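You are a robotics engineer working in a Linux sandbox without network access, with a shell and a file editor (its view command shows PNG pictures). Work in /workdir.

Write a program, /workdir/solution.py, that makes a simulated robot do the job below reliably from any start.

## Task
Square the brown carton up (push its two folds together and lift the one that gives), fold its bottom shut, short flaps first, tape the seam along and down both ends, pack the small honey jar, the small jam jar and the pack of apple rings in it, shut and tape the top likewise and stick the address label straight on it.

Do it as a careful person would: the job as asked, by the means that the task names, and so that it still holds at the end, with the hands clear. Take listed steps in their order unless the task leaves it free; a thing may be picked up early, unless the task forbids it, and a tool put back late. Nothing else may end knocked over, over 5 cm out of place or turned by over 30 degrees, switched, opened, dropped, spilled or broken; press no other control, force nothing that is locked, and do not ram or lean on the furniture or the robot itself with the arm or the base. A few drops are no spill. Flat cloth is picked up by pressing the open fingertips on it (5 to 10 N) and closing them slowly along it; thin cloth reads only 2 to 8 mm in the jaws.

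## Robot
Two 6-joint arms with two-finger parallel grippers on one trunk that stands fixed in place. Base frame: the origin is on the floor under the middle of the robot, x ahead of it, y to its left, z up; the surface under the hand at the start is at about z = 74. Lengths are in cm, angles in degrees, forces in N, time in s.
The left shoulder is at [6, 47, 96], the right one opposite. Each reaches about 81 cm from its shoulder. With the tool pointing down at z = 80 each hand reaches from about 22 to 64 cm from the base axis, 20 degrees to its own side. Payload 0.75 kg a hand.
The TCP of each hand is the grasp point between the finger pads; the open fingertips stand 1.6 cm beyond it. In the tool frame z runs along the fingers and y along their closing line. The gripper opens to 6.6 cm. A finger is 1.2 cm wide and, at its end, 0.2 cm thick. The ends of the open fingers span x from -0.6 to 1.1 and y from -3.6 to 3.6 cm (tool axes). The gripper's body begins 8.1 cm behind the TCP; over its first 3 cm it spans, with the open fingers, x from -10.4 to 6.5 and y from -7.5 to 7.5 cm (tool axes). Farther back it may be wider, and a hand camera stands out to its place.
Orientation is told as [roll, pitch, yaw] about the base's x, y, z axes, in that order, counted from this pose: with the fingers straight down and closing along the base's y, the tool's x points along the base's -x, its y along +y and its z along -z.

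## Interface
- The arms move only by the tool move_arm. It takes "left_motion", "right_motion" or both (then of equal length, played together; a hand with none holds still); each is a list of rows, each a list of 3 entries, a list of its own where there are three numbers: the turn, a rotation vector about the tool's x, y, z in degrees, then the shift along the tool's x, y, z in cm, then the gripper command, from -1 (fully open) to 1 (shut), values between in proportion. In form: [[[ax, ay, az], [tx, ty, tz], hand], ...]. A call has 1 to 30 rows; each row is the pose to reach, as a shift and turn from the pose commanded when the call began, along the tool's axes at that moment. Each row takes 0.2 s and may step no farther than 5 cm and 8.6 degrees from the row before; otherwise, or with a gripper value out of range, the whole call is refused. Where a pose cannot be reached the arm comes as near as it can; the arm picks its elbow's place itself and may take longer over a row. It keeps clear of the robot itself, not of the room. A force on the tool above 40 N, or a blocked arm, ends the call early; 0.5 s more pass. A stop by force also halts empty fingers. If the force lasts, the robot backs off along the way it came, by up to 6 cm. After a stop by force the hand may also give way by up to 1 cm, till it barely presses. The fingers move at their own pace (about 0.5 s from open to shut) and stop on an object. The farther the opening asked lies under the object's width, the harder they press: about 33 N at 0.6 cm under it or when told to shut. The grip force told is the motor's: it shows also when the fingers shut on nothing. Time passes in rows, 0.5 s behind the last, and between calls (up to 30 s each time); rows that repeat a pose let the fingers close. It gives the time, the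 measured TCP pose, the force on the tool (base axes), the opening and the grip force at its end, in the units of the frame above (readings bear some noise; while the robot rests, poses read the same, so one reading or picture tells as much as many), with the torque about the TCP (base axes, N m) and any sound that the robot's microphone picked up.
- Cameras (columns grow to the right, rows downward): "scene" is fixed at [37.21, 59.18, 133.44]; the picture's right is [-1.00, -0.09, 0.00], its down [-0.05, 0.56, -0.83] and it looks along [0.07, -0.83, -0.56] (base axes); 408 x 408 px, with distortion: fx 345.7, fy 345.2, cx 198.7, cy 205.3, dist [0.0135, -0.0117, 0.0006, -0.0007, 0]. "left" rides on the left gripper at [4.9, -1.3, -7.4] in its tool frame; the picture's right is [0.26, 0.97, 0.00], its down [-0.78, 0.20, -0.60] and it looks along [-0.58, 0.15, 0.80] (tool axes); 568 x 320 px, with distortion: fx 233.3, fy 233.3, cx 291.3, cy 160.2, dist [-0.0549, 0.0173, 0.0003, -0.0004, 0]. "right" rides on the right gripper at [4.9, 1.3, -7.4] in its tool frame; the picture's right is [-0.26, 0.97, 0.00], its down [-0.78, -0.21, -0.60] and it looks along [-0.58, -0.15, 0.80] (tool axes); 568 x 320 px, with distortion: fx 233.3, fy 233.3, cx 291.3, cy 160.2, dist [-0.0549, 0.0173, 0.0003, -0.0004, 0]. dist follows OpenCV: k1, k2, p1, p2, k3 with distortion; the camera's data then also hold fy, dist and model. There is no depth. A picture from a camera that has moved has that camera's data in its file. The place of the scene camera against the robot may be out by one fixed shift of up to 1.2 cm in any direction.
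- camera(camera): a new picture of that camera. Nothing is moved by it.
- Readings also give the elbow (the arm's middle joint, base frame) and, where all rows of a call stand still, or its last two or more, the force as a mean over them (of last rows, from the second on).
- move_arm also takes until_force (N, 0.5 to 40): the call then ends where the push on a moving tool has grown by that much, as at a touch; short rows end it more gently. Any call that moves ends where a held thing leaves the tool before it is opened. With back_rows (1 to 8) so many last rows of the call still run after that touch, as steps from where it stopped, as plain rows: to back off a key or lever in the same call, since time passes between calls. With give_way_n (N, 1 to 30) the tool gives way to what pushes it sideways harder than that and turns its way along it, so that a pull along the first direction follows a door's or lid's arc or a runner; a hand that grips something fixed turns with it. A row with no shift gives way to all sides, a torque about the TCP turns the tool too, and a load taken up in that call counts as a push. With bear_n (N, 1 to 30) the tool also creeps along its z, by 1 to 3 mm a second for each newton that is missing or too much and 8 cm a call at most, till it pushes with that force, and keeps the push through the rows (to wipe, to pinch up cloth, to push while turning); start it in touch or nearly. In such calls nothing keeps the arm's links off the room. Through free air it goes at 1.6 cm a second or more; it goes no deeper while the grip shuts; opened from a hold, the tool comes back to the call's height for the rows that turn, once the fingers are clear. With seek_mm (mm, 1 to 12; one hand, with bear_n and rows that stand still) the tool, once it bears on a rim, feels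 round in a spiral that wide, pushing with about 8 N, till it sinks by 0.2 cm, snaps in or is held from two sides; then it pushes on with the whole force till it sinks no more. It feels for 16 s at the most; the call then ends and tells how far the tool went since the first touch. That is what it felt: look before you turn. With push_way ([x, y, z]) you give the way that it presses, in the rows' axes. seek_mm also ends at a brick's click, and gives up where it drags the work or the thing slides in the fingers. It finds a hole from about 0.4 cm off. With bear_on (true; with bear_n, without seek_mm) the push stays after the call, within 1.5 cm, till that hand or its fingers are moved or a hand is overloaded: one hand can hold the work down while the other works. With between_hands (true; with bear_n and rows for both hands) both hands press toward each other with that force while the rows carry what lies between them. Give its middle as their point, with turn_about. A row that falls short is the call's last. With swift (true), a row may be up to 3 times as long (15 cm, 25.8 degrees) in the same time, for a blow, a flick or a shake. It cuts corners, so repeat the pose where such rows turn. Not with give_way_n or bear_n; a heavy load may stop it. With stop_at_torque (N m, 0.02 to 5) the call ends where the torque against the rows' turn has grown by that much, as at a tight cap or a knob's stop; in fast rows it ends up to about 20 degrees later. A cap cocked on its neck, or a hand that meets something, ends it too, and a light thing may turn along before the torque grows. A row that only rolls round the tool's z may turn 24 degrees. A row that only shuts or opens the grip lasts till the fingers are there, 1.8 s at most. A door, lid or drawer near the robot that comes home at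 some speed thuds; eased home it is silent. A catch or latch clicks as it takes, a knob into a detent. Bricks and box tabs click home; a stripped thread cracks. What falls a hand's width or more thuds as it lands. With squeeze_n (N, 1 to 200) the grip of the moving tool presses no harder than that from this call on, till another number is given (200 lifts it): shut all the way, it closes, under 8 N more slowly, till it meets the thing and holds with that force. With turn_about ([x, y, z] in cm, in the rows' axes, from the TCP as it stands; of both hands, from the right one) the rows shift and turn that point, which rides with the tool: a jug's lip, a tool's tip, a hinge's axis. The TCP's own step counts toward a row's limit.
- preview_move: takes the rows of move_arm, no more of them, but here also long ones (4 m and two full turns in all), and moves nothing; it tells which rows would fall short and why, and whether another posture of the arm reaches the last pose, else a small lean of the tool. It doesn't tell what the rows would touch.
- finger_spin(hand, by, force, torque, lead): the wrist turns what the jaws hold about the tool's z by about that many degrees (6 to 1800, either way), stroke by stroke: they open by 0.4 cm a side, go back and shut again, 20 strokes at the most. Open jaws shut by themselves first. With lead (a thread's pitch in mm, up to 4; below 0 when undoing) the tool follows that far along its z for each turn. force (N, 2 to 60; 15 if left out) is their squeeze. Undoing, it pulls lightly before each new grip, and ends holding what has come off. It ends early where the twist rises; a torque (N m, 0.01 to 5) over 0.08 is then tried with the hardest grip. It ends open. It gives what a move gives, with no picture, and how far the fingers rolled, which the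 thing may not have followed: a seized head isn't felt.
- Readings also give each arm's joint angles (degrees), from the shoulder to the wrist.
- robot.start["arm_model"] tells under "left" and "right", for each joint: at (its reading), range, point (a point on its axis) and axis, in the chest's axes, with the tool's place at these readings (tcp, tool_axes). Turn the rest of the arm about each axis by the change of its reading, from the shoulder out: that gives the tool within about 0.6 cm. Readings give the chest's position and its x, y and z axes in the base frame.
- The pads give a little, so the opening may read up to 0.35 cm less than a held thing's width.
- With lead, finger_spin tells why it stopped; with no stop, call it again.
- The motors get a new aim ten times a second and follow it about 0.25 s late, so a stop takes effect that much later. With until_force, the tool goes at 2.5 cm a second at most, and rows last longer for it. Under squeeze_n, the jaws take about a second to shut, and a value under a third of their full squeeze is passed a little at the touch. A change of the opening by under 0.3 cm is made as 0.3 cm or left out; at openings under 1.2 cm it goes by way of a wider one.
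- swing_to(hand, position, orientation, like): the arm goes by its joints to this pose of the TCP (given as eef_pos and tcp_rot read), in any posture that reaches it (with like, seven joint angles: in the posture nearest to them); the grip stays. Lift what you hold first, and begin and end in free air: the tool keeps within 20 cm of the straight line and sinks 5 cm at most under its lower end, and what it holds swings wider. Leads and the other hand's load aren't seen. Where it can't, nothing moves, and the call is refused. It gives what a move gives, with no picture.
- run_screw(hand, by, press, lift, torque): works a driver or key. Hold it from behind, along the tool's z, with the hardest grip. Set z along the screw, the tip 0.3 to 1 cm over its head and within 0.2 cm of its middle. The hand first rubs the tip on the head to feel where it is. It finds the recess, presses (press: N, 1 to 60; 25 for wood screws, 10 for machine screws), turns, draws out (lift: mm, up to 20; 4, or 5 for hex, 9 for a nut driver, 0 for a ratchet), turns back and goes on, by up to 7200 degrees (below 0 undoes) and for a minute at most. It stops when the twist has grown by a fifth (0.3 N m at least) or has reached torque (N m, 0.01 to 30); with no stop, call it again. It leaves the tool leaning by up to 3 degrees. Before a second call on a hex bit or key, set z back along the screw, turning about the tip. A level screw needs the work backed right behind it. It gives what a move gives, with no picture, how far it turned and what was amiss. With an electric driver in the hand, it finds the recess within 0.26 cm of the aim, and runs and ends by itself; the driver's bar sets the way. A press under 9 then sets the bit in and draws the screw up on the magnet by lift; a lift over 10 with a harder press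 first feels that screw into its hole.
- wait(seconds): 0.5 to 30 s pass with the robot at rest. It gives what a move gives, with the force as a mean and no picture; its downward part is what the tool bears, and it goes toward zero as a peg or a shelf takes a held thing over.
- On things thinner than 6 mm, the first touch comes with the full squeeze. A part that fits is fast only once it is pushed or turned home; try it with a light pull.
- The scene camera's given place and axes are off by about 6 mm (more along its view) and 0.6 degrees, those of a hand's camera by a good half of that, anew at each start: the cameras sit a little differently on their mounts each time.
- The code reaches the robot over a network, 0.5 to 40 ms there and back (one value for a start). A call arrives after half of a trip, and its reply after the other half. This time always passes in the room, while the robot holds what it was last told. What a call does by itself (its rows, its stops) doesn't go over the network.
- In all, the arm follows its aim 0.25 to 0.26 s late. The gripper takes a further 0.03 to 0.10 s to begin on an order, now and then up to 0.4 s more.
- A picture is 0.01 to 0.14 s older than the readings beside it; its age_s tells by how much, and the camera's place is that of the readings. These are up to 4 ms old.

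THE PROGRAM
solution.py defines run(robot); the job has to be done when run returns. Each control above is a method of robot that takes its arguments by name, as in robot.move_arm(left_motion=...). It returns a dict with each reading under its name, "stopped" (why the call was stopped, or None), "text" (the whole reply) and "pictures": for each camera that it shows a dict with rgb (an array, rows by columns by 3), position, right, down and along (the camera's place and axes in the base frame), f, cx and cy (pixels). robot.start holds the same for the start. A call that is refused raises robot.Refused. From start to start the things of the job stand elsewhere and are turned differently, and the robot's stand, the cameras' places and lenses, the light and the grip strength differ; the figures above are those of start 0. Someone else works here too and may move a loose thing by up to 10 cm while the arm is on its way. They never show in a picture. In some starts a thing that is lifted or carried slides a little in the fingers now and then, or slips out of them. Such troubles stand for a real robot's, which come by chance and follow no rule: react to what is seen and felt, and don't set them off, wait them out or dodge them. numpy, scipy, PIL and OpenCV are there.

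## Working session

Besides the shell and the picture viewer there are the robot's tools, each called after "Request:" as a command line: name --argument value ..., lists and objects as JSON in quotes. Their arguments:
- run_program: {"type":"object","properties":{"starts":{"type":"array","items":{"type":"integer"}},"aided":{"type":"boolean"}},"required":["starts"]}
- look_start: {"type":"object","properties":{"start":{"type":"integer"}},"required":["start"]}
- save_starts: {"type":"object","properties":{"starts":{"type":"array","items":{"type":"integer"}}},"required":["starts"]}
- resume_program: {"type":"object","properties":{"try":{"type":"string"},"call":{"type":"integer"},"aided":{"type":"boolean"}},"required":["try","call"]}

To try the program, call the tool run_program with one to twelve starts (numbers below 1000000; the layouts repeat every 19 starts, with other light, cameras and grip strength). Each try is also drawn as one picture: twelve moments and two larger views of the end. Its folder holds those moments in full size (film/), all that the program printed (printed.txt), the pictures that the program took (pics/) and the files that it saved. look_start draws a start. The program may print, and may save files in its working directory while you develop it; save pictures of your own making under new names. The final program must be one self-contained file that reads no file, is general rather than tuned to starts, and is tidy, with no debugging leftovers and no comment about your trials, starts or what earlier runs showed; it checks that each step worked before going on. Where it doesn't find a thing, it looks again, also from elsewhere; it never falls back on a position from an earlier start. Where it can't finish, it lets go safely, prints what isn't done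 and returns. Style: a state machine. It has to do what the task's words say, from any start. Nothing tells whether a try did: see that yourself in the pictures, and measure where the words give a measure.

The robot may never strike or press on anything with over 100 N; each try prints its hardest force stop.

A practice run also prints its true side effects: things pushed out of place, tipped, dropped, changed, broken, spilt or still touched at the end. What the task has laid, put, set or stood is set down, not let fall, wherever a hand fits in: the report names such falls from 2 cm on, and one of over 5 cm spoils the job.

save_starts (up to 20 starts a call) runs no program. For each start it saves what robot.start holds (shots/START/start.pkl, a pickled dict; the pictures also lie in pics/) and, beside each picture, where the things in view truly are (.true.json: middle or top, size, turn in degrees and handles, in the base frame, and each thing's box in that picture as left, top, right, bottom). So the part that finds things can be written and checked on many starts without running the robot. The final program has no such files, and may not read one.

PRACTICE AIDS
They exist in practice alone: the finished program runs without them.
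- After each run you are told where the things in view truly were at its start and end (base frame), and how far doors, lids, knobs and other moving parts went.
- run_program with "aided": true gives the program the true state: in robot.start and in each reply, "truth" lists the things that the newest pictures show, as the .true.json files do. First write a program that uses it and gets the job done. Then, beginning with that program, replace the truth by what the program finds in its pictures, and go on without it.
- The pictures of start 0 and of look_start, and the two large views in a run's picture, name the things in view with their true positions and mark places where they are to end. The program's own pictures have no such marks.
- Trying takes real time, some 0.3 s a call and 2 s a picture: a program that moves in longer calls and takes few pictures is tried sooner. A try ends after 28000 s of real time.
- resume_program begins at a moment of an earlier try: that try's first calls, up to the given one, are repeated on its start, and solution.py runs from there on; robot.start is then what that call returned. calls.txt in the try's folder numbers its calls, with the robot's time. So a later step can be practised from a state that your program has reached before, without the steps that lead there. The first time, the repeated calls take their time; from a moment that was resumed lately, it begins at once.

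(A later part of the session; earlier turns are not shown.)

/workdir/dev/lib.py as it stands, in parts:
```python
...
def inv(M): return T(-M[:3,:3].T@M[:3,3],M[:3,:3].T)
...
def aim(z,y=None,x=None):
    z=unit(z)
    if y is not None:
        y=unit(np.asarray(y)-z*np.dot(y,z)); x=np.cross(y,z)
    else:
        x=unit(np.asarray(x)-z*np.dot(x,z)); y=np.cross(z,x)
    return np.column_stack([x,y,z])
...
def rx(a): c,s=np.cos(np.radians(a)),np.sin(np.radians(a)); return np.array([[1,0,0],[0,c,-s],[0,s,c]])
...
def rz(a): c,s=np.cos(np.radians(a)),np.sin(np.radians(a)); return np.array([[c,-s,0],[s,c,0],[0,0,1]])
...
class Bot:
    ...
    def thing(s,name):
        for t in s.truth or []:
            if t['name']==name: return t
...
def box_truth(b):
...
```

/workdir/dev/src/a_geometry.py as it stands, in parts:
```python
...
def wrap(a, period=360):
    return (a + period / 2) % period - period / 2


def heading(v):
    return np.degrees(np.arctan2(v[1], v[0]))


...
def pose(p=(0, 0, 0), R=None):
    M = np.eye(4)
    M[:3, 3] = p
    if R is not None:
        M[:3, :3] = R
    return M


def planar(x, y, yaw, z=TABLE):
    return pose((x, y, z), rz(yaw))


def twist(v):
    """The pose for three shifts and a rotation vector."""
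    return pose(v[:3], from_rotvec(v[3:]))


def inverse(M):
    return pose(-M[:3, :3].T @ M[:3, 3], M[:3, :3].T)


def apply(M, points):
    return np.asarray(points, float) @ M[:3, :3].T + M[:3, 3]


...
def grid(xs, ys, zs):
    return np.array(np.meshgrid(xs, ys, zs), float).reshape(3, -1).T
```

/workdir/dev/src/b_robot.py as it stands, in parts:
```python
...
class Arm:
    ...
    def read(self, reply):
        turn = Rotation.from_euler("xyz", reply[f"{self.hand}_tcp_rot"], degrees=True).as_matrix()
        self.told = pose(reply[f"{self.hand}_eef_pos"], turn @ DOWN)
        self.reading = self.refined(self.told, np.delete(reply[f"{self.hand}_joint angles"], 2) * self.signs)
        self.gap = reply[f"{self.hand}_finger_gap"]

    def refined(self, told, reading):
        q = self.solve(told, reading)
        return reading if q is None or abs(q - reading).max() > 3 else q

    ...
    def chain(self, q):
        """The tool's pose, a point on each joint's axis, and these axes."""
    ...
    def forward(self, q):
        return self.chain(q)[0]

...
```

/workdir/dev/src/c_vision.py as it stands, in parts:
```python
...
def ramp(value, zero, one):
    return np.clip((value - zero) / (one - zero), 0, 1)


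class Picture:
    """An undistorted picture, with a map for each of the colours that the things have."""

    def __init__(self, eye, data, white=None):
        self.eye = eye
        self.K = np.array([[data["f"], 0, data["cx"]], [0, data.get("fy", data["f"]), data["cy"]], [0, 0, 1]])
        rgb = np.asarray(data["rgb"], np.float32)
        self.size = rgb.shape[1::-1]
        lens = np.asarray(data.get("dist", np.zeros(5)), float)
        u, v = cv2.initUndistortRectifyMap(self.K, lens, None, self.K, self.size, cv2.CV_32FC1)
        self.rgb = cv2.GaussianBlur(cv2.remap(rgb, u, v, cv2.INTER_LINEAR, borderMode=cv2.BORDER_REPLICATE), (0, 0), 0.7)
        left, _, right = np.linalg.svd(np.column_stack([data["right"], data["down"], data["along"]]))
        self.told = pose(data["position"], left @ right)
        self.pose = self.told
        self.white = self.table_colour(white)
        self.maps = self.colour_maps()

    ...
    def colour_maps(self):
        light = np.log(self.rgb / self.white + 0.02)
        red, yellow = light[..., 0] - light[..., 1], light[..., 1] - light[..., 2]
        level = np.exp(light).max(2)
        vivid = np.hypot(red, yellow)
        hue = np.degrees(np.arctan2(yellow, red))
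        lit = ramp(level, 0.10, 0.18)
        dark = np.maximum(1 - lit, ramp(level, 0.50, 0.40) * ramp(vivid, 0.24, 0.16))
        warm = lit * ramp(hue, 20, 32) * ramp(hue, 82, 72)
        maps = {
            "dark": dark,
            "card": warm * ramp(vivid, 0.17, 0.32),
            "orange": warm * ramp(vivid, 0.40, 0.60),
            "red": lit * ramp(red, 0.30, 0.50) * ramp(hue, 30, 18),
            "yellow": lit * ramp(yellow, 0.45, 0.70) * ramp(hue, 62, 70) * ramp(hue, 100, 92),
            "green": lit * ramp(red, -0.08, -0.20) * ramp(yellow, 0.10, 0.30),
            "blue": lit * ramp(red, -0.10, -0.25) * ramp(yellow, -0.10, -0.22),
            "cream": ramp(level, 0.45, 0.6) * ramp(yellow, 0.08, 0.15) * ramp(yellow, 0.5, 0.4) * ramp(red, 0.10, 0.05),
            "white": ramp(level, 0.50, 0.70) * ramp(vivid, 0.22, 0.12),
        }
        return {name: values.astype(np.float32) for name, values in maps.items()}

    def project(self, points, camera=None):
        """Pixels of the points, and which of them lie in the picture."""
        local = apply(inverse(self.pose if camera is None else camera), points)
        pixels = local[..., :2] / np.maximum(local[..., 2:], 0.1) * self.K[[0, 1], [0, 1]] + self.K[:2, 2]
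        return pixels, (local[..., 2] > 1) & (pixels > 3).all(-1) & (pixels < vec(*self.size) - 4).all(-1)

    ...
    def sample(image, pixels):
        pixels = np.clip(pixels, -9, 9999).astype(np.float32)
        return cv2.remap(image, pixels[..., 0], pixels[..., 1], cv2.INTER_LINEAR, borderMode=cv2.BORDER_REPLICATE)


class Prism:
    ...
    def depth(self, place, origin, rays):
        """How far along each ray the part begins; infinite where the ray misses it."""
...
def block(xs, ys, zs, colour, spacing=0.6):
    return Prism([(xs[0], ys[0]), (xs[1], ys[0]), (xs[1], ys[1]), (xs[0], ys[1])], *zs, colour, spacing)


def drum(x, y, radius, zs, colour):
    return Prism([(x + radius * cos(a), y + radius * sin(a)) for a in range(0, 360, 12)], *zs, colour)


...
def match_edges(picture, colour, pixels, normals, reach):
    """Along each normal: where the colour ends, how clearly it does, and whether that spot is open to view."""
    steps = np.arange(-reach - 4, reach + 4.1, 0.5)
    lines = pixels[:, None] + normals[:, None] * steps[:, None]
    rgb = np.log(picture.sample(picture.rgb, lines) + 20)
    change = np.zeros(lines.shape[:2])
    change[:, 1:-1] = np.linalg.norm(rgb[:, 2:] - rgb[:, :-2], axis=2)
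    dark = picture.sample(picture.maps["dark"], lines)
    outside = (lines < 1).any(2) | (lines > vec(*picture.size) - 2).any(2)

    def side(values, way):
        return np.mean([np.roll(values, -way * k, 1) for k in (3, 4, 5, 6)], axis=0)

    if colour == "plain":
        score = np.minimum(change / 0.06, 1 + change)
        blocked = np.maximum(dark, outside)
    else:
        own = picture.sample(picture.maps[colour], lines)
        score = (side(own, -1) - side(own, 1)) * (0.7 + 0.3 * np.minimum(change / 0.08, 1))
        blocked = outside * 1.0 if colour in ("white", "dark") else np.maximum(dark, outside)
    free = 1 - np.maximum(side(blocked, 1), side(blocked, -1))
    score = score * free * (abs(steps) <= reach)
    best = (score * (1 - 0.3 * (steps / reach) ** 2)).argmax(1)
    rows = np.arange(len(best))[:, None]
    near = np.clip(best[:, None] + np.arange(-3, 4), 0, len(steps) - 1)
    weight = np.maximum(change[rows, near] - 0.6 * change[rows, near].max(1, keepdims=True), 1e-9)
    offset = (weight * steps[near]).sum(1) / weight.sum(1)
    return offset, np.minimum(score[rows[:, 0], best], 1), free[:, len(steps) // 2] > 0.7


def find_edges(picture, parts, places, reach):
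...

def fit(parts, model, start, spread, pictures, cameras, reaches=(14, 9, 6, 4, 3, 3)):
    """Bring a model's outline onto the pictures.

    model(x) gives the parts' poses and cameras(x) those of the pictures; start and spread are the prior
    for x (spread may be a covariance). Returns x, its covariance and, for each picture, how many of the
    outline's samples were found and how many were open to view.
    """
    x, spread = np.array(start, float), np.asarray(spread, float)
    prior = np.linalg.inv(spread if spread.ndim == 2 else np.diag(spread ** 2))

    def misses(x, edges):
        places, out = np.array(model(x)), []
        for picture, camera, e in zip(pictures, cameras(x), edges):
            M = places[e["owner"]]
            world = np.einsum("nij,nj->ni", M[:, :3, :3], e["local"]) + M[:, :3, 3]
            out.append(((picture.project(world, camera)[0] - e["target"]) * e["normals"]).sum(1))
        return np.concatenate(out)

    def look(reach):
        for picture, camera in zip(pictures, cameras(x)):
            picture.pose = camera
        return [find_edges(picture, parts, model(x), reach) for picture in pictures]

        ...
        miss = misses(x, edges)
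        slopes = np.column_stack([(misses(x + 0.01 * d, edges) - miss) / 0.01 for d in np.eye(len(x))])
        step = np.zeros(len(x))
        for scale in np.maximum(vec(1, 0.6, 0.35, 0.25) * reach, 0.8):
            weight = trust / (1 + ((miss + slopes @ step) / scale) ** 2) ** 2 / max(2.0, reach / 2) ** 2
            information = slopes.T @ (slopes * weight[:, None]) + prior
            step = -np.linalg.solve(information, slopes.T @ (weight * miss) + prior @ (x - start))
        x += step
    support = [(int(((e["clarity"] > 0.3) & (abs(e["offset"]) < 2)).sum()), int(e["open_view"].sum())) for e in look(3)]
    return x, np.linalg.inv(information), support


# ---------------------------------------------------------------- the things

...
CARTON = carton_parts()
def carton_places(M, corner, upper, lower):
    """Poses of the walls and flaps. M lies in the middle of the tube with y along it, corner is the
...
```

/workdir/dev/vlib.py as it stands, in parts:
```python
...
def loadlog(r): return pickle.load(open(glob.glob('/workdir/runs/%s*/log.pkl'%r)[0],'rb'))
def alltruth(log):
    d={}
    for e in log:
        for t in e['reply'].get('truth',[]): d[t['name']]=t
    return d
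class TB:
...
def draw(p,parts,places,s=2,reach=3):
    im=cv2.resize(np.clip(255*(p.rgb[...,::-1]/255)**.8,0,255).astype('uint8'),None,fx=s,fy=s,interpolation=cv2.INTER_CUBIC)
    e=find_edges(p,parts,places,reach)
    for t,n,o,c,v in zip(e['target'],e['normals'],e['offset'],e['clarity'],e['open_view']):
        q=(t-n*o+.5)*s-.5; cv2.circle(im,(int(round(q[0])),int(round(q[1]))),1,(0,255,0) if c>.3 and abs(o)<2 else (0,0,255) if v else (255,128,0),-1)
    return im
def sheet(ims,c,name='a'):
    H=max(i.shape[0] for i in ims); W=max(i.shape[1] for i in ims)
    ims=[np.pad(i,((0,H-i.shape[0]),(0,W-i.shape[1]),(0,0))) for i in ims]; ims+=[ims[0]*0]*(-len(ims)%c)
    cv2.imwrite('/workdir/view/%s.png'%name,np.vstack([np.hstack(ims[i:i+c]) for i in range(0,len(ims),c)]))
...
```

View /workdir/view/b.png

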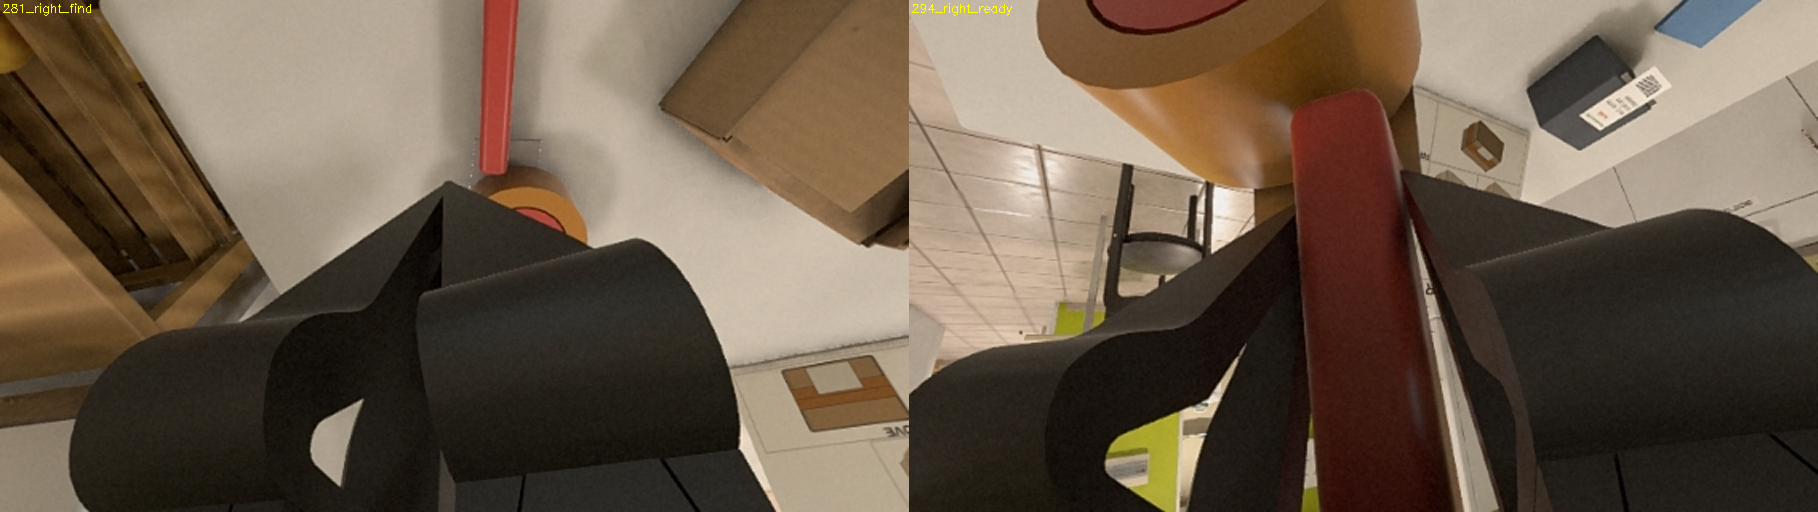

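```bash
cd /workdir/dev; python3 - <<'E'
p='/workdir/dev/src/c_vision.py'; s=open(p).read()
i=s.index('# ---------------------------------------------------------------- the things')
things=s[i:]; s=s[:i]
s=s.replace('''        left, _, right = np.linalg.svd(np.column_stack([data["right"], data["down"], data["along"]]))
        self.told = pose(data["position"], left @ right)
        self.pose = self.told
''','''        self.told = self.pose = camera_pose(data)
        self.reading = None
''')
s=s.replace('''class Picture:''','''def camera_pose(data):
    left, _, right = np.linalg.svd(np.column_stack([data["right"], data["down"], data["along"]]))
    return pose(data["position"], left @ right)


class Picture:''')
s=s.replace('''    if colour == "plain":
        score = np.minimum(change / 0.06, 1 + change)
        blocked = np.maximum(dark, outside)
    else:
        own = picture.sample(picture.maps[colour], lines)
        score = (side(own, -1) - side(own, 1)) * (0.7 + 0.3 * np.minimum(change / 0.08, 1))
        blocked = outside * 1.0 if colour in ("white", "dark") else np.maximum(dark, outside)
''','''    own = picture.sample(picture.maps[colour], lines)
    score = (side(own, -1) - side(own, 1)) * (0.7 + 0.3 * np.minimum(change / 0.08, 1))
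    if colour == "pale":
        score = np.maximum(score, side(own, -1) * np.minimum(change / 0.08, 0.8))
    blocked = outside * 1.0 if colour in ("white", "dark") else np.maximum(dark, outside)
''')
s=s.replace('''            "white": ramp(level, 0.50, 0.70) * ramp(vivid, 0.22, 0.12),
''','''            "white": ramp(level, 0.50, 0.70) * ramp(vivid, 0.22, 0.12),
            "pale": ramp(level, 0.40, 0.55) * ramp(vivid, 0.28, 0.16),
''')
s=s.replace('''def fit(parts, model, start, spread, pictures, cameras, reaches=(14, 9, 6, 4, 3, 3)):''','''def fit(parts, model, start, spread, pictures, cameras=None, reaches=(14, 9, 6, 4, 3, 3)):''')
s=s.replace('''    x, spread = np.array(start, float), np.asarray(spread, float)
    prior = np.linalg.inv(spread if spread.ndim == 2 else np.diag(spread ** 2))
''','''    x, prior = np.array(start, float), np.diag(1 / np.square(spread))
    cameras = cameras or (lambda x: [picture.pose for picture in pictures])
''')
s=s.replace('''    for x (spread may be a covariance). Returns x, its covariance and, for each picture, how many of the
    outline's samples were found and how many were open to view.''','''    for x. Returns x, its uncertainty and, for each picture, how many of the outline's samples were found
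    and how many were open to view.''')
s=s.replace('''    support = [(int(((e["clarity"] > 0.3) & (abs(e["offset"]) < 2)).sum()), int(e["open_view"].sum())) for e in look(3)]
    return x, np.linalg.inv(information), support
''','''    support = [(((e["clarity"] > 0.3) & (abs(e["offset"]) < 2)).sum(), e["open_view"].sum()) for e in look(3)]
    return x, np.sqrt(np.diag(np.linalg.inv(information))), np.array(support)


def likeness(picture, parts, places, shifts):
    """How well the picture's colours suit a thing, from -1 to 1, for each of some small shifts of it."""
    corners = np.vstack([apply(M, part.points) for part, M in zip(parts, places)])
    pixels, seen = picture.project(corners)
    own = apply(inverse(picture.pose), corners)[:, 2]
    if seen.mean() < 0.2 or own.min() < 3:
        return np.zeros(len(shifts))
    low, high = pixels.min(0), pixels.max(0)
    columns, rows = np.linspace(low - (high - low) * 0.12, high + (high - low) * 0.12, 22).T
    rays = picture.rays(grid(columns, rows, [0])[:, :2])
    depths = np.array([part.depth(M, picture.pose[:3, 3], rays) for part, M in zip(parts, places)])
    hit = np.isfinite(depths.min(0))
    colours = np.where(hit, np.array([part.colour for part in parts])[depths.argmin(0)], "")
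    points = picture.pose[:3, 3] + rays * np.where(hit, depths.min(0), own.mean())[:, None]
    pixels, seen = picture.project(points + shifts[:, None])
    dark, scores, weights = picture.sample(picture.maps["dark"], pixels), [], []
    for colour in set(colours) - {"", "hidden"}:
        inside = colours == colour
        ring = (cv2.dilate(inside.reshape(22, 22).astype(np.uint8), np.ones((5, 5))).ravel() > 0) & ~hit
        value = picture.sample(picture.maps[colour], pixels) * seen
        against = (1 - value if colour in ("dark", "white") else np.maximum(1 - value - dark, 0)) * seen
        scores.append((value - against)[:, inside].mean(1) - (value[:, ring].mean(1) if ring.any() and colour != "pale" else 0))
        weights.append(np.sqrt(inside.sum()))
    return np.average(scores, axis=0, weights=weights) if scores else np.zeros(len(shifts))


def search(parts, model, zone, yaws, pictures, count=3):
    """The few unlike places (x, y, yaw) in a zone of the table at which the pictures best show a thing."""
    shifts = grid(np.arange(-4.5, 5, 1.5), np.arange(-4.5, 5, 1.5), [0])
    tiles = grid(*(np.arange(low + 5, high + 4, 10.5) for low, high in zone), yaws)
    scores = [sum(likeness(picture, parts, model(tile), shifts) for picture in pictures) for tile in tiles]
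    scores, places, found = np.ravel(scores), (tiles[:, None] + shifts).reshape(-1, 3), []
    while len(found) < count and scores.max() > -99:
        found.append(places[scores.argmax()])
        scores[(np.linalg.norm(places[:, :2] - found[-1][:2], axis=1) < 4) & (abs(wrap(places[:, 2] - found[-1][2])) < 25)] = -99
    return found


class Eyes:
    """Takes pictures, and knows what the joints' readings and the cameras' told places are off by."""

    SPREAD = np.r_[np.tile([1.2, 0.7, 0.7, 3, 1.8, 3, 0.3, 0.3, 0.8, 0.4, 0.4, 0.4], 2), 0.9, 0.9, 1.5, 0.7, 0.7, 0.7]
    SLOT = {"left": slice(0, 12), "right": slice(12, 24), "scene": slice(24, 30)}

    def __init__(self, robot, arms):
        self.robot, self.arms = robot, arms
        self.errors = np.zeros(30)
        self.white = {}
        self.mount = {hand: inverse(arms[hand].told) @ camera_pose(robot.start["pictures"][hand]) for hand in HANDS}

    def take(self, eye):
        picture = Picture(eye, self.robot.camera(camera=eye)["pictures"][eye], self.white.get(eye))
        self.white.setdefault(eye, picture.white)
        if eye in self.arms:
            picture.reading = self.arms[eye].refined(picture.told @ inverse(self.mount[eye]), self.arms[eye].reading)
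            picture.mount = inverse(self.arms[eye].forward(picture.reading)) @ picture.told
        picture.pose = self.camera(picture, self.errors)
        return picture

    def camera(self, picture, errors):
        own = errors[self.SLOT[picture.eye]]
        if picture.eye == "scene":
            return picture.told @ twist(own)
        return self.arms[picture.eye].forward(picture.reading + own[:6]) @ picture.mount @ twist(own[6:])

    def calibrate(self, parts, model, place, pictures):
        """Find the errors from pictures of one thing. Returns its place and the pictures' support."""
        x, _, support = fit(parts, lambda x: model(x[30:]), np.r_[np.zeros(30), place], np.r_[self.SPREAD, 3, 3, 5], pictures,
                            lambda x: [self.camera(picture, x) for picture in pictures], (30, 24, 18, 12, 8, 5, 4, 3, 3))
        self.errors = x[:30]
        for hand, arm in self.arms.items():
            arm.offset = self.errors[self.SLOT[hand]][:6]
            arm.goal = arm.tool
        return x[30:], support

    def viewpoint(self, hand, target, offset, roll):
        """The tool pose whose camera sees the target above the fingertips, from the target plus the offset."""
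        camera = pose(target + offset, aim(-offset, rz(roll) @ X) @ rx(-14))
        return camera @ inverse(self.mount[hand])
''')
open(p,'w').write(s)
open('/workdir/dev/src/d_things.py','w').write(things.rstrip()+'''


def flat_carton(place):
    return carton_places(planar(*place, TABLE + 0.594), 2, [0] * 4, [0] * 4)


class Thing:
    """A rigid thing on the table. Its place is x, y, yaw and the height of its foot."""

    def __init__(self, name, parts, solids, yaws, zone, foot=TABLE):
        self.name, self.parts, self.shapes, self.yaws, self.zone, self.foot = name, parts, solids, yaws, zone, foot

    def model(self, place):
        return [planar(*place) if len(place) > 3 else planar(*place, self.foot)] * len(self.parts)

    def solids(self, place):
        return [(planar(*place) @ pose(middle), vec(*half), radius) for middle, half, radius in self.shapes]


LEFT_ZONE, RIGHT_ZONE, WHOLE_TABLE = ((25, 66), (-10, 32)), ((33, 64), (-60, -28)), ((22, 74), (-62, 42))
JAR_SOLID = [((0, 0, 2.4), (0, 0, 2.4), 2.5), ((0, 0, 3.4), (1.8, 1.8, 3.4), 0)]

GUN = Thing("tape gun",
            [drum(3.4, 0.85, 5.4, (0.5, 5.3), "orange"), drum(3.4, 0.85, 3.7, (0.5, 5.45), "red"),
             block((-15.35, -3.2), (-2.85, -0.6), (1.5, 4.3), "red")],
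            [((3.4, 0.85, 2.9), (2.2, 5.4, 2.9), 0), ((3.4, 0.85, 2.9), (5.4, 2.2, 2.9), 0), ((3.4, 0.85, 2.9), (4.2, 4.2, 2.9), 0),
             ((-9.3, -1.72, 2.2), (6.1, 1.2, 2.2), 0), ((11.2, -3.6, 2.9), (4.2, 2.7, 2.9), 0)],
            range(-50, 51, 10), RIGHT_ZONE)
HONEY = Thing("honey jar", [drum(0, 0, 2.3, (5.8, 6.8), "yellow"), drum(0, 0, 2.5, (0, 5.4), "hidden")],
              JAR_SOLID, [0], LEFT_ZONE, TABLE + 0.8)
JAM = Thing("jam jar", [drum(0, 0, 2.3, (5.8, 6.8), "pale"), drum(0, 0, 2.5, (4.0, 5.4), "red"), drum(0, 0, 2.5, (0, 4.0), "hidden")],
            JAR_SOLID, [0], LEFT_ZONE, TABLE + 0.8)
PACK = Thing("pack of apple rings", [block((-4, 4), (-2.25, 2.25), (0, 7), "cream")],
             [((0, 0, 3.5), (4, 2.25, 3.5), 0)], range(-90, 90, 15), LEFT_ZONE, TABLE + 0.8)
BOARD = Thing("board", [block((-5, 5), (-10, 10), (0, 0.8), "blue")],
              [((0, 0, 0.4), (5, 10, 0.4), 0)], range(-90, 90, 10), LEFT_ZONE)
FEEDER = Thing("label feeder", [block((-3.2, 3.2), (-4.8, 4.8), (7.45, 7.5), "white", 0.4), block((-6, 6), (-2.4, 9.4), (0, 7.2), "dark")],
               [((0, 3.5, 3.75), (6, 5.9, 3.75), 0), ((0, 0, 7.4), (3.2, 4.8, 0.2), 0)], range(-140, -39, 10), LEFT_ZONE)
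''')
E
cat >> vlib.py <<'E'
class Replay:
    """feeds logged pictures (old Bot logs) through Eyes"""
    def __init__(s,st):
        s.start=pickle.load(open('/workdir/shots/%d/start.pkl'%st,'rb')); s.arms={h:Arm(h,s.start) for h in HANDS}; s.eyes=Eyes(s,s.arms)
    def camera(s,camera): return s.e['reply']
    def pic(s,e):
        s.e=e
        for a in s.arms.values(): a.read(e['last'])
        return s.eyes.take(e['cam'])
E
cat > /tmp/t4.py <<'E'
exec(open('/workdir/dev/vlib.py').read())
cal={}
for st in(18,5,13):
    log=loadlog('053_start%d'%st); tr=alltruth(log); B,th=L.box_truth(TB(tr)); true=vec(B[0,3],B[1,3],heading(B[:3,0]))
    R=Replay(st); P=[R.pic(e) for e in log if e['kind']=='pic']; t0=time.time()
    c=search(CARTON,flat_carton,((35,66),(-36,5)),range(-140,-39,10),[P[0]]); print(true,c,time.time()-t0)
    x,sd,sup=fit(CARTON,flat_carton,c[0],(3,3,8),[P[0]]); print(x,sd,sup)
    Ls=[p for p in P if p.eye=='left']; Rs=[p for p in P if p.eye=='right']
    for sel in([P[0]]+Ls[:8]+Rs[:8],[P[0]]+Ls[10:18]+Rs[10:18],[P[0]]+Ls+Rs):
        t0=time.time(); y,sup=R.eyes.calibrate(CARTON,flat_carton,x,sel); print(y-true,'t%.1f'%(time.time()-t0),(sup[:,0]/sup[:,1]).round(2).min(),R.eyes.errors.round(1))
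    cal[st]=R.eyes.errors
pickle.dump(cal,open('/workdir/dev/cal053.pkl','wb'))
E
python3 /tmp/t4.py
```

```text
[ 45.43 -15.17 -89.47] [array([ 44.5, -14.5, -90. ]), array([  46.,  -16., -120.]), array([ 44.5, -10. , -90. ])] 0.5488972663879395
[ 43.92 -13.93 -89.59] [0.06 0.09 0.29] [[155 161]]
[-0.5  -0.07 -0.14] t1.7 0.36 [-1.6 -0.1  0.2  3.1 -0.6 -2.7  0.1  0.3  0.6 -0.4  0.1 -0.   0.3  0.1  0.  -1.3  1.  -0.2  0.1 -0.1  0.3  0.1  0.1  0.   0.7  0.8 -1.3  0.   0.2 -0.3]
[-0.48  0.36 -0.22] t1.8 0.91 [-1.5  0.   0.2  3.2 -0.5 -2.7  0.2  0.3  0.4 -0.5  0.  -0.1  0.9  0.2 -0.2 -1.5  0.8  0.5  0.2 -0.   0.3  0.1  0.2  0.1  0.7  0.6 -1.1  0.1  0.2 -0.2]
[-0.34  0.01 -0.08] t4.2 0.39 [-1.5  0.1 -0.1  3.2 -0.6 -2.7  0.1  0.4  0.6 -0.3  0.1  0.   0.6  0.4 -0.2 -1.5  1.   0.1  0.3 -0.   0.2  0.  -0.  -0.1  0.8  0.7 -1.3  0.   0.2 -0.4]
[ 53.68 -26.54 -91.61] [array([ 53.5, -29.5, -90. ]), array([ 53.5, -25. , -90. ]), array([ 53.5, -34. , -90. ])] 0.5986735820770264
[ 53.58 -29.44 -91.06] [0.07 0.14 0.38] [[146 145]]
[-0.76 -0.47 -0.29] t2.0 0.92 [ 0.7  0.1  0.  -3.   0.8  5.3  0.2  0.1 -0.9 -0.2  0.1  0.2 -0.8 -0.3  0.4  0.7  2.2 -1.9  0.2 -0.1  0.3 -0.1  0.2  0.1 -0.2  0.4 -0.6 -0.5 -0.1  0.4]
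[-0.81 -0.48 -0.28] t1.9 0.91 [ 0.7 -0.1  0.2 -3.2  0.8  5.6  0.3  0.1 -0.7 -0.3  0.1  0.1 -0.8  0.1  0.2  0.8  2.2 -1.9  0.2 -0.   0.1 -0.1  0.1  0.  -0.2  0.4 -0.6 -0.5 -0.   0.4]
[-0.68 -0.46 -0.29] t4.6 0.91 [ 0.8  0.1  0.  -3.1  0.8  5.6  0.2  0.  -0.8 -0.4  0.1  0.2 -0.8 -0.   0.1  0.7  2.2 -1.9  0.2 -0.1  0.3 -0.1  0.2  0.  -0.3  0.4 -0.6 -0.5 -0.1  0.4]
[  42.65  -14.68 -106.96] [array([  41.5,  -13. , -110. ]), array([  41.5,  -17.5, -100. ]), array([ 43., -13., -80.])] 0.5085785388946533
[  41.38  -13.25 -108.73] [0.11 0.11 0.62] [[127 162]]
[-0.41  0.04 -0.48] t2.3 0.94 [-0.7  0.5 -0.2  2.1  0.5  0.1  0.   0.2 -1.4 -0.   0.4  0.3  0.4  0.   0.  -1.4  1.4 -0.1  0.1 -0.1  0.   0.1  0.1  0.   0.1 -0.3 -1.2  0.4  0.3 -0.4]
[-0.61 -0.03 -0.3 ] t2.8 0.81 [-0.8  0.4  0.   2.1  0.5 -0.2  0.   0.1 -1.5 -0.   0.3  0.2  0.6  0.5 -0.5 -1.4  1.7 -0.1  0.1 -0.2  0.  -0.1  0.1  0.   0.1 -0.2 -1.3  0.4  0.3 -0.5]
[-0.63 -0.02 -0.33] t4.8 0.81 [-0.8  0.3  0.   2.1  0.5 -0.2  0.   0.1 -1.5 -0.1  0.3  0.2  0.7  0.5 -0.4 -1.4  1.7 -0.   0.1 -0.2 -0.  -0.1  0.1  0.   0.1 -0.2 -1.3  0.3  0.3 -0.5]
```

```bash
cd /workdir/dev; cat > /tmp/t5.py <<'E'
exec(open('/workdir/dev/vlib.py').read())
cal=pickle.load(open('/workdir/dev/cal053.pkl','rb'))
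def tau(arm,q):
    M,p,a=arm.chain(q); el,wr=p[2],p[3]; ms=[((arm.shoulder+el)/2,.9,1),((el+wr)/2,.7,3),(wr+M[:3,2]*8,.9,5)]
    return np.array([sum(m*np.cross(c-p[j],-Z)@a[j] for c,m,last in ms if j<=last)/10 for j in range(6)])
for st in(18,5,13):
    log=loadlog('053_start%d'%st); tr=alltruth(log); B,th=L.box_truth(TB(tr)); true=vec(B[0,3],B[1,3],heading(B[:3,0]))
    R=Replay(st); P=[R.pic(e) for e in log if e['kind']=='pic']; P=[P[0]]+[p for p in P if p.eye!='scene']
    for p in P[1:]: p.tau=tau(R.arms[p.eye],p.reading)
    def cams(x):
        out=[]
        for p in P:
            e=x[:30].copy()
            if p.eye!='scene':
                s=Eyes.SLOT[p.eye].start; e[s+1:s+5]+=x[36:40]*p.tau[1:5]+x[40:44]*np.tanh(p.tau[1:5]/.15)
            out.append(R.eyes.camera(p,e))
        return out
    def model(x):
        M=planar(*x[30:33],74.594+x[35]); S=M@np.diag([1+x[33]/17,1+x[34]/12,1,1])@inverse(M)
        return [S@m for m in carton_places(M,2,[0]*4,[0]*4)]
    t=1e-4
    for name,sp in(('base',[3,3,5]+[t]*11),('scale',[3,3,5,1,1,t]+[t]*8),('scale z',[3,3,5,1,1,1]+[t]*8),('sag',[3,3,5,1,1,t]+[1]*4+[t]*4),('play',[3,3,5,1,1,t]+[1]*4+[t,t,1,1])):
        x,sd,sup=fit(CARTON,model,np.r_[cal[st],true,np.zeros(11)],np.r_[Eyes.SPREAD*3,sp],P,cams,(5,4,3,3))
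        off=np.concatenate([(lambda e:e['offset'][e['clarity']>.5])(find_edges(p,CARTON,model(x),3)) for p in P])
        print(st,name,'mad %.3f'%np.median(abs(off)),x[30:33]-true,x[33:],'q23',x[[1,2,13,14]],'along',x[[8,20]], sd[30:32])
E
python3 /tmp/t5.py
```

```text
18 base mad 0.369 [-0.34 -0.    0.09] [-0.  0.  0. -0.  0. -0.  0.  0. -0. -0.  0.] q23 [ 0.1  -0.13  0.42 -0.27] along [0.57 0.18] [0.11 0.1 ]
18 scale mad 1.276 [-0.14  0.01  0.37] [-0.    0.03  0.    0.    0.    0.    0.    0.    0.    0.    0.  ] q23 [ 0.24  0.02  0.36 -0.27] along [0.77 0.2 ] [2.17 2.35]
18 scale z mad 1.630 [-0.    0.19  0.45] [-0.03 -0.47 -0.12  0.    0.    0.    0.    0.    0.    0.    0.  ] q23 [ 0.52 -0.03  0.44  0.11] along [ 0.07 -0.52] [1.7 1.9]
18 sag mad 1.451 [-0.19  0.11  0.19] [-0.05 -0.44 -0.    0.02  0.05  0.02  0.01 -0.    0.    0.   -0.  ] q23 [ 0.07  0.04  0.3  -0.36] along [-0.08  0.15] [1.75 1.91]
18 play mad 1.564 [-0.22  0.52 -0.49] [ 0.03  0.29  0.   -0.01  0.16  1.    0.05 -0.   -0.   -0.15  0.01] q23 [-0.18 -0.48  0.31 -0.64] along [-0.04 -0.74] [0.34 1.44]
5 base mad 0.227 [-0.68 -0.44 -0.35] [-0.  0.  0.  0.  0. -0. -0.  0. -0. -0. -0.] q23 [ 0.11  0.   -0.01  0.13] along [-0.86  0.27] [0.07 0.12]
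5 scale mad 0.147 [-0.74 -1.01 -0.49] [-0.1  -0.01 -0.    0.    0.   -0.    0.    0.   -0.    0.   -0.  ] q23 [ 0.31 -0.23  0.01  0.11] along [-0.82  0.29] [0.2  1.41]
5 scale z mad 0.173 [-0.68 -0.24 -0.54] [-0.05 -0.01  0.04  0.    0.   -0.    0.   -0.   -0.   -0.   -0.  ] q23 [ 0.15 -0.08 -0.18  0.18] along [-0.78  0.39] [0.11 0.17]
5 sag mad 0.133 [-0.76 -0.93 -0.57] [-0.14 -0.02  0.    0.01  0.09 -0.   -0.02  0.   -0.    0.   -0.  ] q23 [ 0.13 -0.5   0.01 -0.2 ] along [-0.81  0.23] [0.24 1.3 ]
5 play mad 0.117 [-0.85 -1.31 -0.59] [-0.12 -0.02  0.    0.01  0.05 -0.32  0.19 -0.   -0.    0.12 -0.07] q23 [ 0.08 -0.36 -0.08  0.04] along [-0.73  0.26] [0.21 1.25]
13 base mad 0.261 [-0.65 -0.01 -0.35] [ 0. -0.  0. -0.  0. -0.  0.  0. -0. -0.  0.] q23 [ 0.39  0.02  0.46 -0.43] along [-1.54 -0.01] [0.09 0.07]
13 scale mad 0.191 [-0.59  0.12 -0.63] [ 0.2   0.02  0.   -0.    0.   -0.    0.   -0.    0.   -0.    0.  ] q23 [ 0.3   0.08  0.25 -0.39] along [-1.53  0.01] [0.12 0.1 ]
13 scale z mad 0.193 [-0.58  0.04 -0.68] [ 0.2   0.02  0.13 -0.    0.   -0.    0.   -0.    0.   -0.    0.  ] q23 [ 0.2   0.08  0.06 -0.27] along [-1.52 -0.03] [0.12 0.12]
13 sag mad 0.208 [-0.48  0.11 -0.66] [ 0.21  0.04 -0.   -0.02  0.06  0.06  0.1  -0.   -0.   -0.    0.  ] q23 [ 0.49 -0.25  0.29 -0.65] along [-1.52  0.04] [0.21 0.12]
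13 play mad 0.205 [-0.48  0.16 -0.61] [ 0.16 -0.   -0.   -0.01  0.04 -0.06 -0.05 -0.   -0.    0.02  0.04] q23 [ 0.38 -0.13  0.29 -0.62] along [-1.34  0.22] [0.25 0.14]
```

```bash
cd /workdir/dev; cat > /tmp/t6.py <<'E'
exec(open('/workdir/dev/vlib.py').read())
cal=pickle.load(open('/workdir/dev/cal053.pkl','rb'))
for st in(18,5,13):
    log=loadlog('053_start%d'%st); tr=alltruth(log); B,th=L.box_truth(TB(tr)); true=vec(B[0,3],B[1,3],heading(B[:3,0]))
    R=Replay(st); P=[R.pic(e) for e in log if e['kind']=='pic']; P=[P[0]]+[p for p in P if p.eye!='scene']
    y,sup=R.eyes.calibrate(CARTON,flat_carton,true,P); pl=flat_carton(y); Mi=inverse(planar(*y)); acc={}
    for p in P[1:]:
        e=find_edges(p,CARTON,pl,3)
        W=np.array([apply(pl[o],l) for o,l in zip(e['owner'],e['local'])]); l=apply(Mi,W); d=apply(inverse(p.pose),W)[:,2]/233
        k=np.where(abs(l[:,0])>16.7,np.where(l[:,0]>0,'R','L'),np.where(abs(l[:,1])>11.4,np.where(l[:,1]>0,'far','near'),'in'))
        row=[]
        for s in('L','R','near','far'):
            m=(k==s)&(e['clarity']>.5)
            row.append(np.median((e['offset']*d)[m]) if m.sum()>3 else np.nan); acc.setdefault((p.eye,s),[]).append(row[-1])
        if st==18 and np.nanmax(np.abs(row))>.15: print(p.eye,p.reading.round(),np.array(row))
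    print(st,y-true,{k:(round(np.nanmean(v),2),round(np.nanstd(v),2)) for k,v in acc.items()})
    if st==18: sheet([draw(P[i],CARTON,pl,1.4) for i in list(np.argsort(sup[:,0]/sup[:,1])[:2])+[3,25]],2)
E
python3 /tmp/t6.py | sed 's/np.float64//g'
```

```text
left [-41.  17.  96. 121. -33.  89.] [-0.08 -0.18  0.01  0.01]
left [ -36.   32.   76.  -48.   43. -143.] [ 0.18 -0.02 -0.02  0.  ]
left [ -71.   48.   32. -145.  -75.  -58.] [-0.22  0.6  -0.07  0.46]
left [-63.  35.  48.  -3.  80. -50.] [-0.16 -0.09 -0.01 -0.01]
left [ -35.   33.   70.  -52.   56. -100.] [0.02  nan 0.06 0.28]
left [-68.  37.  51.  25.  79.  52.] [-0.32 -0.12  0.05 -0.01]
left [-48.  33.  56. 153. -65.  90.] [-0.11 -0.19 -0.02  0.04]
left [-46.  36.  43. 150. -77.  86.] [ 0.06 -0.32  0.21 -0.17]
left [-53.  27.  72. 158. -46.  84.] [-0.1  -0.16  0.07  0.02]
left [ -41.   14.   96.  -48.   31. -141.] [-0.04  0.08  0.16 -0.01]
right [ 40.   5.  88.  -1.  62. 164.] [-0.08  0.17  0.01  0.02]
right [ 37.   5.  96.   9.  56. 115.] [  nan  0.23 -0.21  0.6 ]
right [39.  7. 86. 13. 76. 70.] [-0.08  0.17  0.18  0.02]
right [ 50.   7.  98. 156. -54.  35.] [-0.01 -0.16  0.06 -0.01]
right [  18.   12.   98. -146.  -56.  -54.] [-0.01  0.2   0.03  0.01]
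right [  17.    5.  101. -144.  -51.  -55.] [ 0.34  0.14 -0.12  0.34]
right [  5.  -1. 111.  48.  59. 104.] [-0.08  0.18  0.   -0.01]
right [ 59.  22.  68. -22. 101. -26.] [-0.04 -0.26  0.48 -0.02]
right [ 34.  29.  56.   6. 107. -15.] [ 0.05  0.21  0.1  -0.04]
right [ 34.  34.  46.   6. 113. -10.] [-0.07  0.16 -0.05  0.  ]
right [ 58.  20.  81. -36.  79. -96.] [ 0.21  0.37 -0.17  0.5 ]
18 [-0.34  0.   -0.08] {('left', 'L'): ((-0.06), (0.11)), ('left', 'R'): ((-0.04), (0.2)), ('left', 'near'): ((0.02), (0.06)), ('left', 'far'): ((0.04), (0.12)), ('right', 'L'): ((0.01), (0.12)), ('right', 'R'): ((0.07), (0.16)), ('right', 'near'): ((0.01), (0.14)), ('right', 'far'): ((0.07), (0.18))}
5 [-0.68 -0.45 -0.28] {('left', 'L'): ((0.05), (0.11)), ('left', 'R'): ((-0.12), (0.06)), ('left', 'near'): ((0.0), (0.03)), ('left', 'far'): ((0.01), (0.03)), ('right', 'L'): ((-0.0), (0.06)), ('right', 'R'): ((-0.04), (0.12)), ('right', 'near'): ((0.01), (0.06)), ('right', 'far'): ((0.01), (0.02))}
13 [-0.63 -0.03 -0.32] {('left', 'L'): ((0.11), (0.13)), ('left', 'R'): ((-0.02), (0.09)), ('left', 'near'): ((0.02), (0.07)), ('left', 'far'): ((0.01), (0.05)), ('right', 'L'): ((0.03), (0.04)), ('right', 'R'): ((0.0), (0.14)), ('right', 'near'): ((0.01), (0.08)), ('right', 'far'): ((-0.02), (0.02))}
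```

View /workdir/view/a.png

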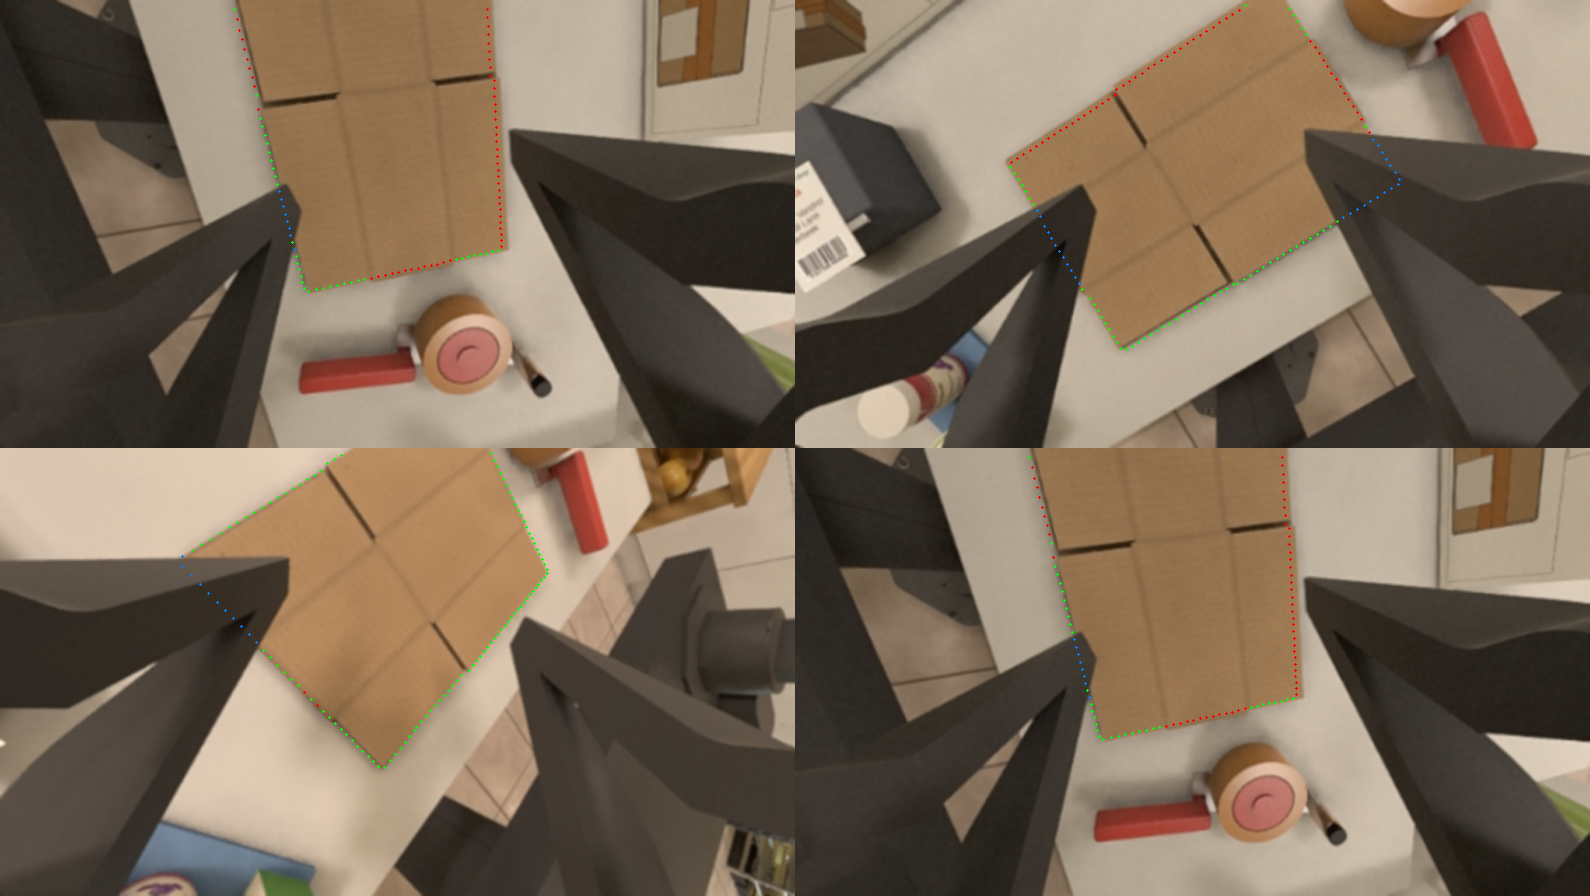

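```bash
cd /workdir/dev; cat > /tmp/t7.py <<'E'
exec(open('/workdir/dev/vlib.py').read())
cal=pickle.load(open('/workdir/dev/cal053.pkl','rb'))
def tau(arm,q):
    M,p,a=arm.chain(q); el,wr=p[2],p[3]; ms=[((arm.shoulder+el)/2,.9,1),((el+wr)/2,.7,3),(wr+M[:3,2]*8-M[:3,0]*1.5,.9,5)]
    return np.array([sum(m*np.cross(c-p[j],-Z)@a[j] for c,m,last in ms if j<=last)/10 for j in range(6)])
for st in(18,5,13):
    log=loadlog('053_start%d'%st); tr=alltruth(log); B,th=L.box_truth(TB(tr)); true=vec(B[0,3],B[1,3],heading(B[:3,0]))
    R=Replay(st); P=[]; prev={h:R.arms[h].reading for h in HANDS}; dr={h:np.zeros(6) for h in HANDS}
    for e in log:
        for h in HANDS:
            R.arms[h].read(e['last']); q=R.arms[h].reading; dr[h]=np.clip(dr[h]+(q-prev[h])/.5,-1,1); prev[h]=q
        if e['kind']=='pic' and (e['cam']!='scene' or not P):
            p=R.pic(e); P.append(p)
            if p.eye!='scene': p.dr=dr[p.eye].copy(); p.tau=tau(R.arms[p.eye],p.reading)
    def cams(x):
        out=[]
        for p in P:
            e=x[:30].copy()
            if p.eye!='scene':
                s=Eyes.SLOT[p.eye].start; k=33+(p.eye=='right')*12
                e[s:s+6]+=x[k:k+6]*p.dr+x[k+6:k+12]*np.tanh(p.tau/.08); e[s:s+6]+=x[57:63]*p.tau
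            out.append(R.eyes.camera(p,e))
        return out
    t=1e-4; one=[.5]*6; no=[t]*6; g=[t,t,t,.5,.5,.5]
    for name,sp in(('base',no*5),('dir',(one+no)*2+no),('grav',(no+g)*2+no),('all',(one+g)*2+[t,.3,.3,1,1,3])):
        x,sd,sup=fit(CARTON,lambda x:flat_carton(x[30:33]),np.r_[cal[st],true,np.zeros(30)],np.r_[Eyes.SPREAD*2,3,3,5,sp],P,cams,(8,5,4,3,3))
        off=np.concatenate([(lambda e:e['offset'][e['clarity']>.5])(find_edges(p,CARTON,flat_carton(x[30:33]),5)) for p in P])
        print(st,name,'mean|r| %.3f'%np.mean(abs(off)),x[30:33]-true,*[v for v in x[33:].reshape(5,6) if abs(v).max()>.01])
E
python3 /tmp/t7.py
```

```text
18 base mean|r| 0.747 [-0.34  0.    0.07]
18 dir mean|r| 0.698 [-0.61 -0.24 -0.43] [ 0.01 -0.02  0.   -0.03 -0.03 -0.1 ] [ 0.03 -0.22 -0.21 -0.06 -0.04  0.02]
18 grav mean|r| 0.746 [-0.31 -0.01  0.15] [ 0.    0.   -0.   -0.04 -0.07 -0.1 ] [ 0.    0.   -0.   -0.02  0.05 -0.02]
18 all mean|r| 0.687 [-0.56 -0.32 -0.57] [-0.   -0.06 -0.02 -0.03 -0.05 -0.08] [ 0.   -0.    0.   -0.01  0.03 -0.14] [ 0.03 -0.21 -0.2  -0.05 -0.04  0.01] [ 0.   -0.    0.   -0.02  0.04  0.04] [ 0.    0.02 -0.06  0.42  0.37 -0.19]
5 base mean|r| 0.485 [-0.68 -0.45 -0.34]
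5 dir mean|r| 0.481 [-0.66 -0.45 -0.33] [-0.   -0.01 -0.01  0.   -0.01  0.  ] [-0.   -0.    0.02 -0.   -0.    0.02]
5 grav mean|r| 0.487 [-0.68 -0.49 -0.37] [ 0.    0.   -0.   -0.03 -0.05 -0.06] [ 0.    0.    0.   -0.01 -0.01 -0.07]
5 all mean|r| 0.478 [-0.72 -0.42 -0.31] [-0.   -0.01 -0.02  0.01 -0.01  0.02] [ 0.    0.    0.   -0.02 -0.04  0.  ] [-0.   -0.01  0.01 -0.01 -0.02  0.01] [ 0.    0.    0.    0.02 -0.   -0.03] [ 0.    0.02 -0.07 -0.17 -0.02 -0.88]
13 base mean|r| 0.530 [-0.65 -0.01 -0.34]
13 dir mean|r| 0.512 [-0.62  0.02 -0.31] [-0.   -0.03 -0.03 -0.02 -0.03  0.01] [-0.   -0.03 -0.02  0.01 -0.02 -0.03]
13 grav mean|r| 0.520 [-0.58  0.03 -0.31] [ 0.    0.    0.    0.   -0.02 -0.04] [ 0.    0.   -0.   -0.03  0.05 -0.04]
13 all mean|r| 0.500 [-0.62  0.04 -0.31] [ 0.01 -0.03 -0.03 -0.02 -0.03  0.01] [ 0.    0.   -0.   -0.09 -0.03 -0.09] [-0.01 -0.03 -0.03 -0.02 -0.03 -0.03] [ 0.    0.   -0.   -0.09  0.04 -0.01] [ 0.    0.    0.03  0.26 -0.07 -0.34]
```

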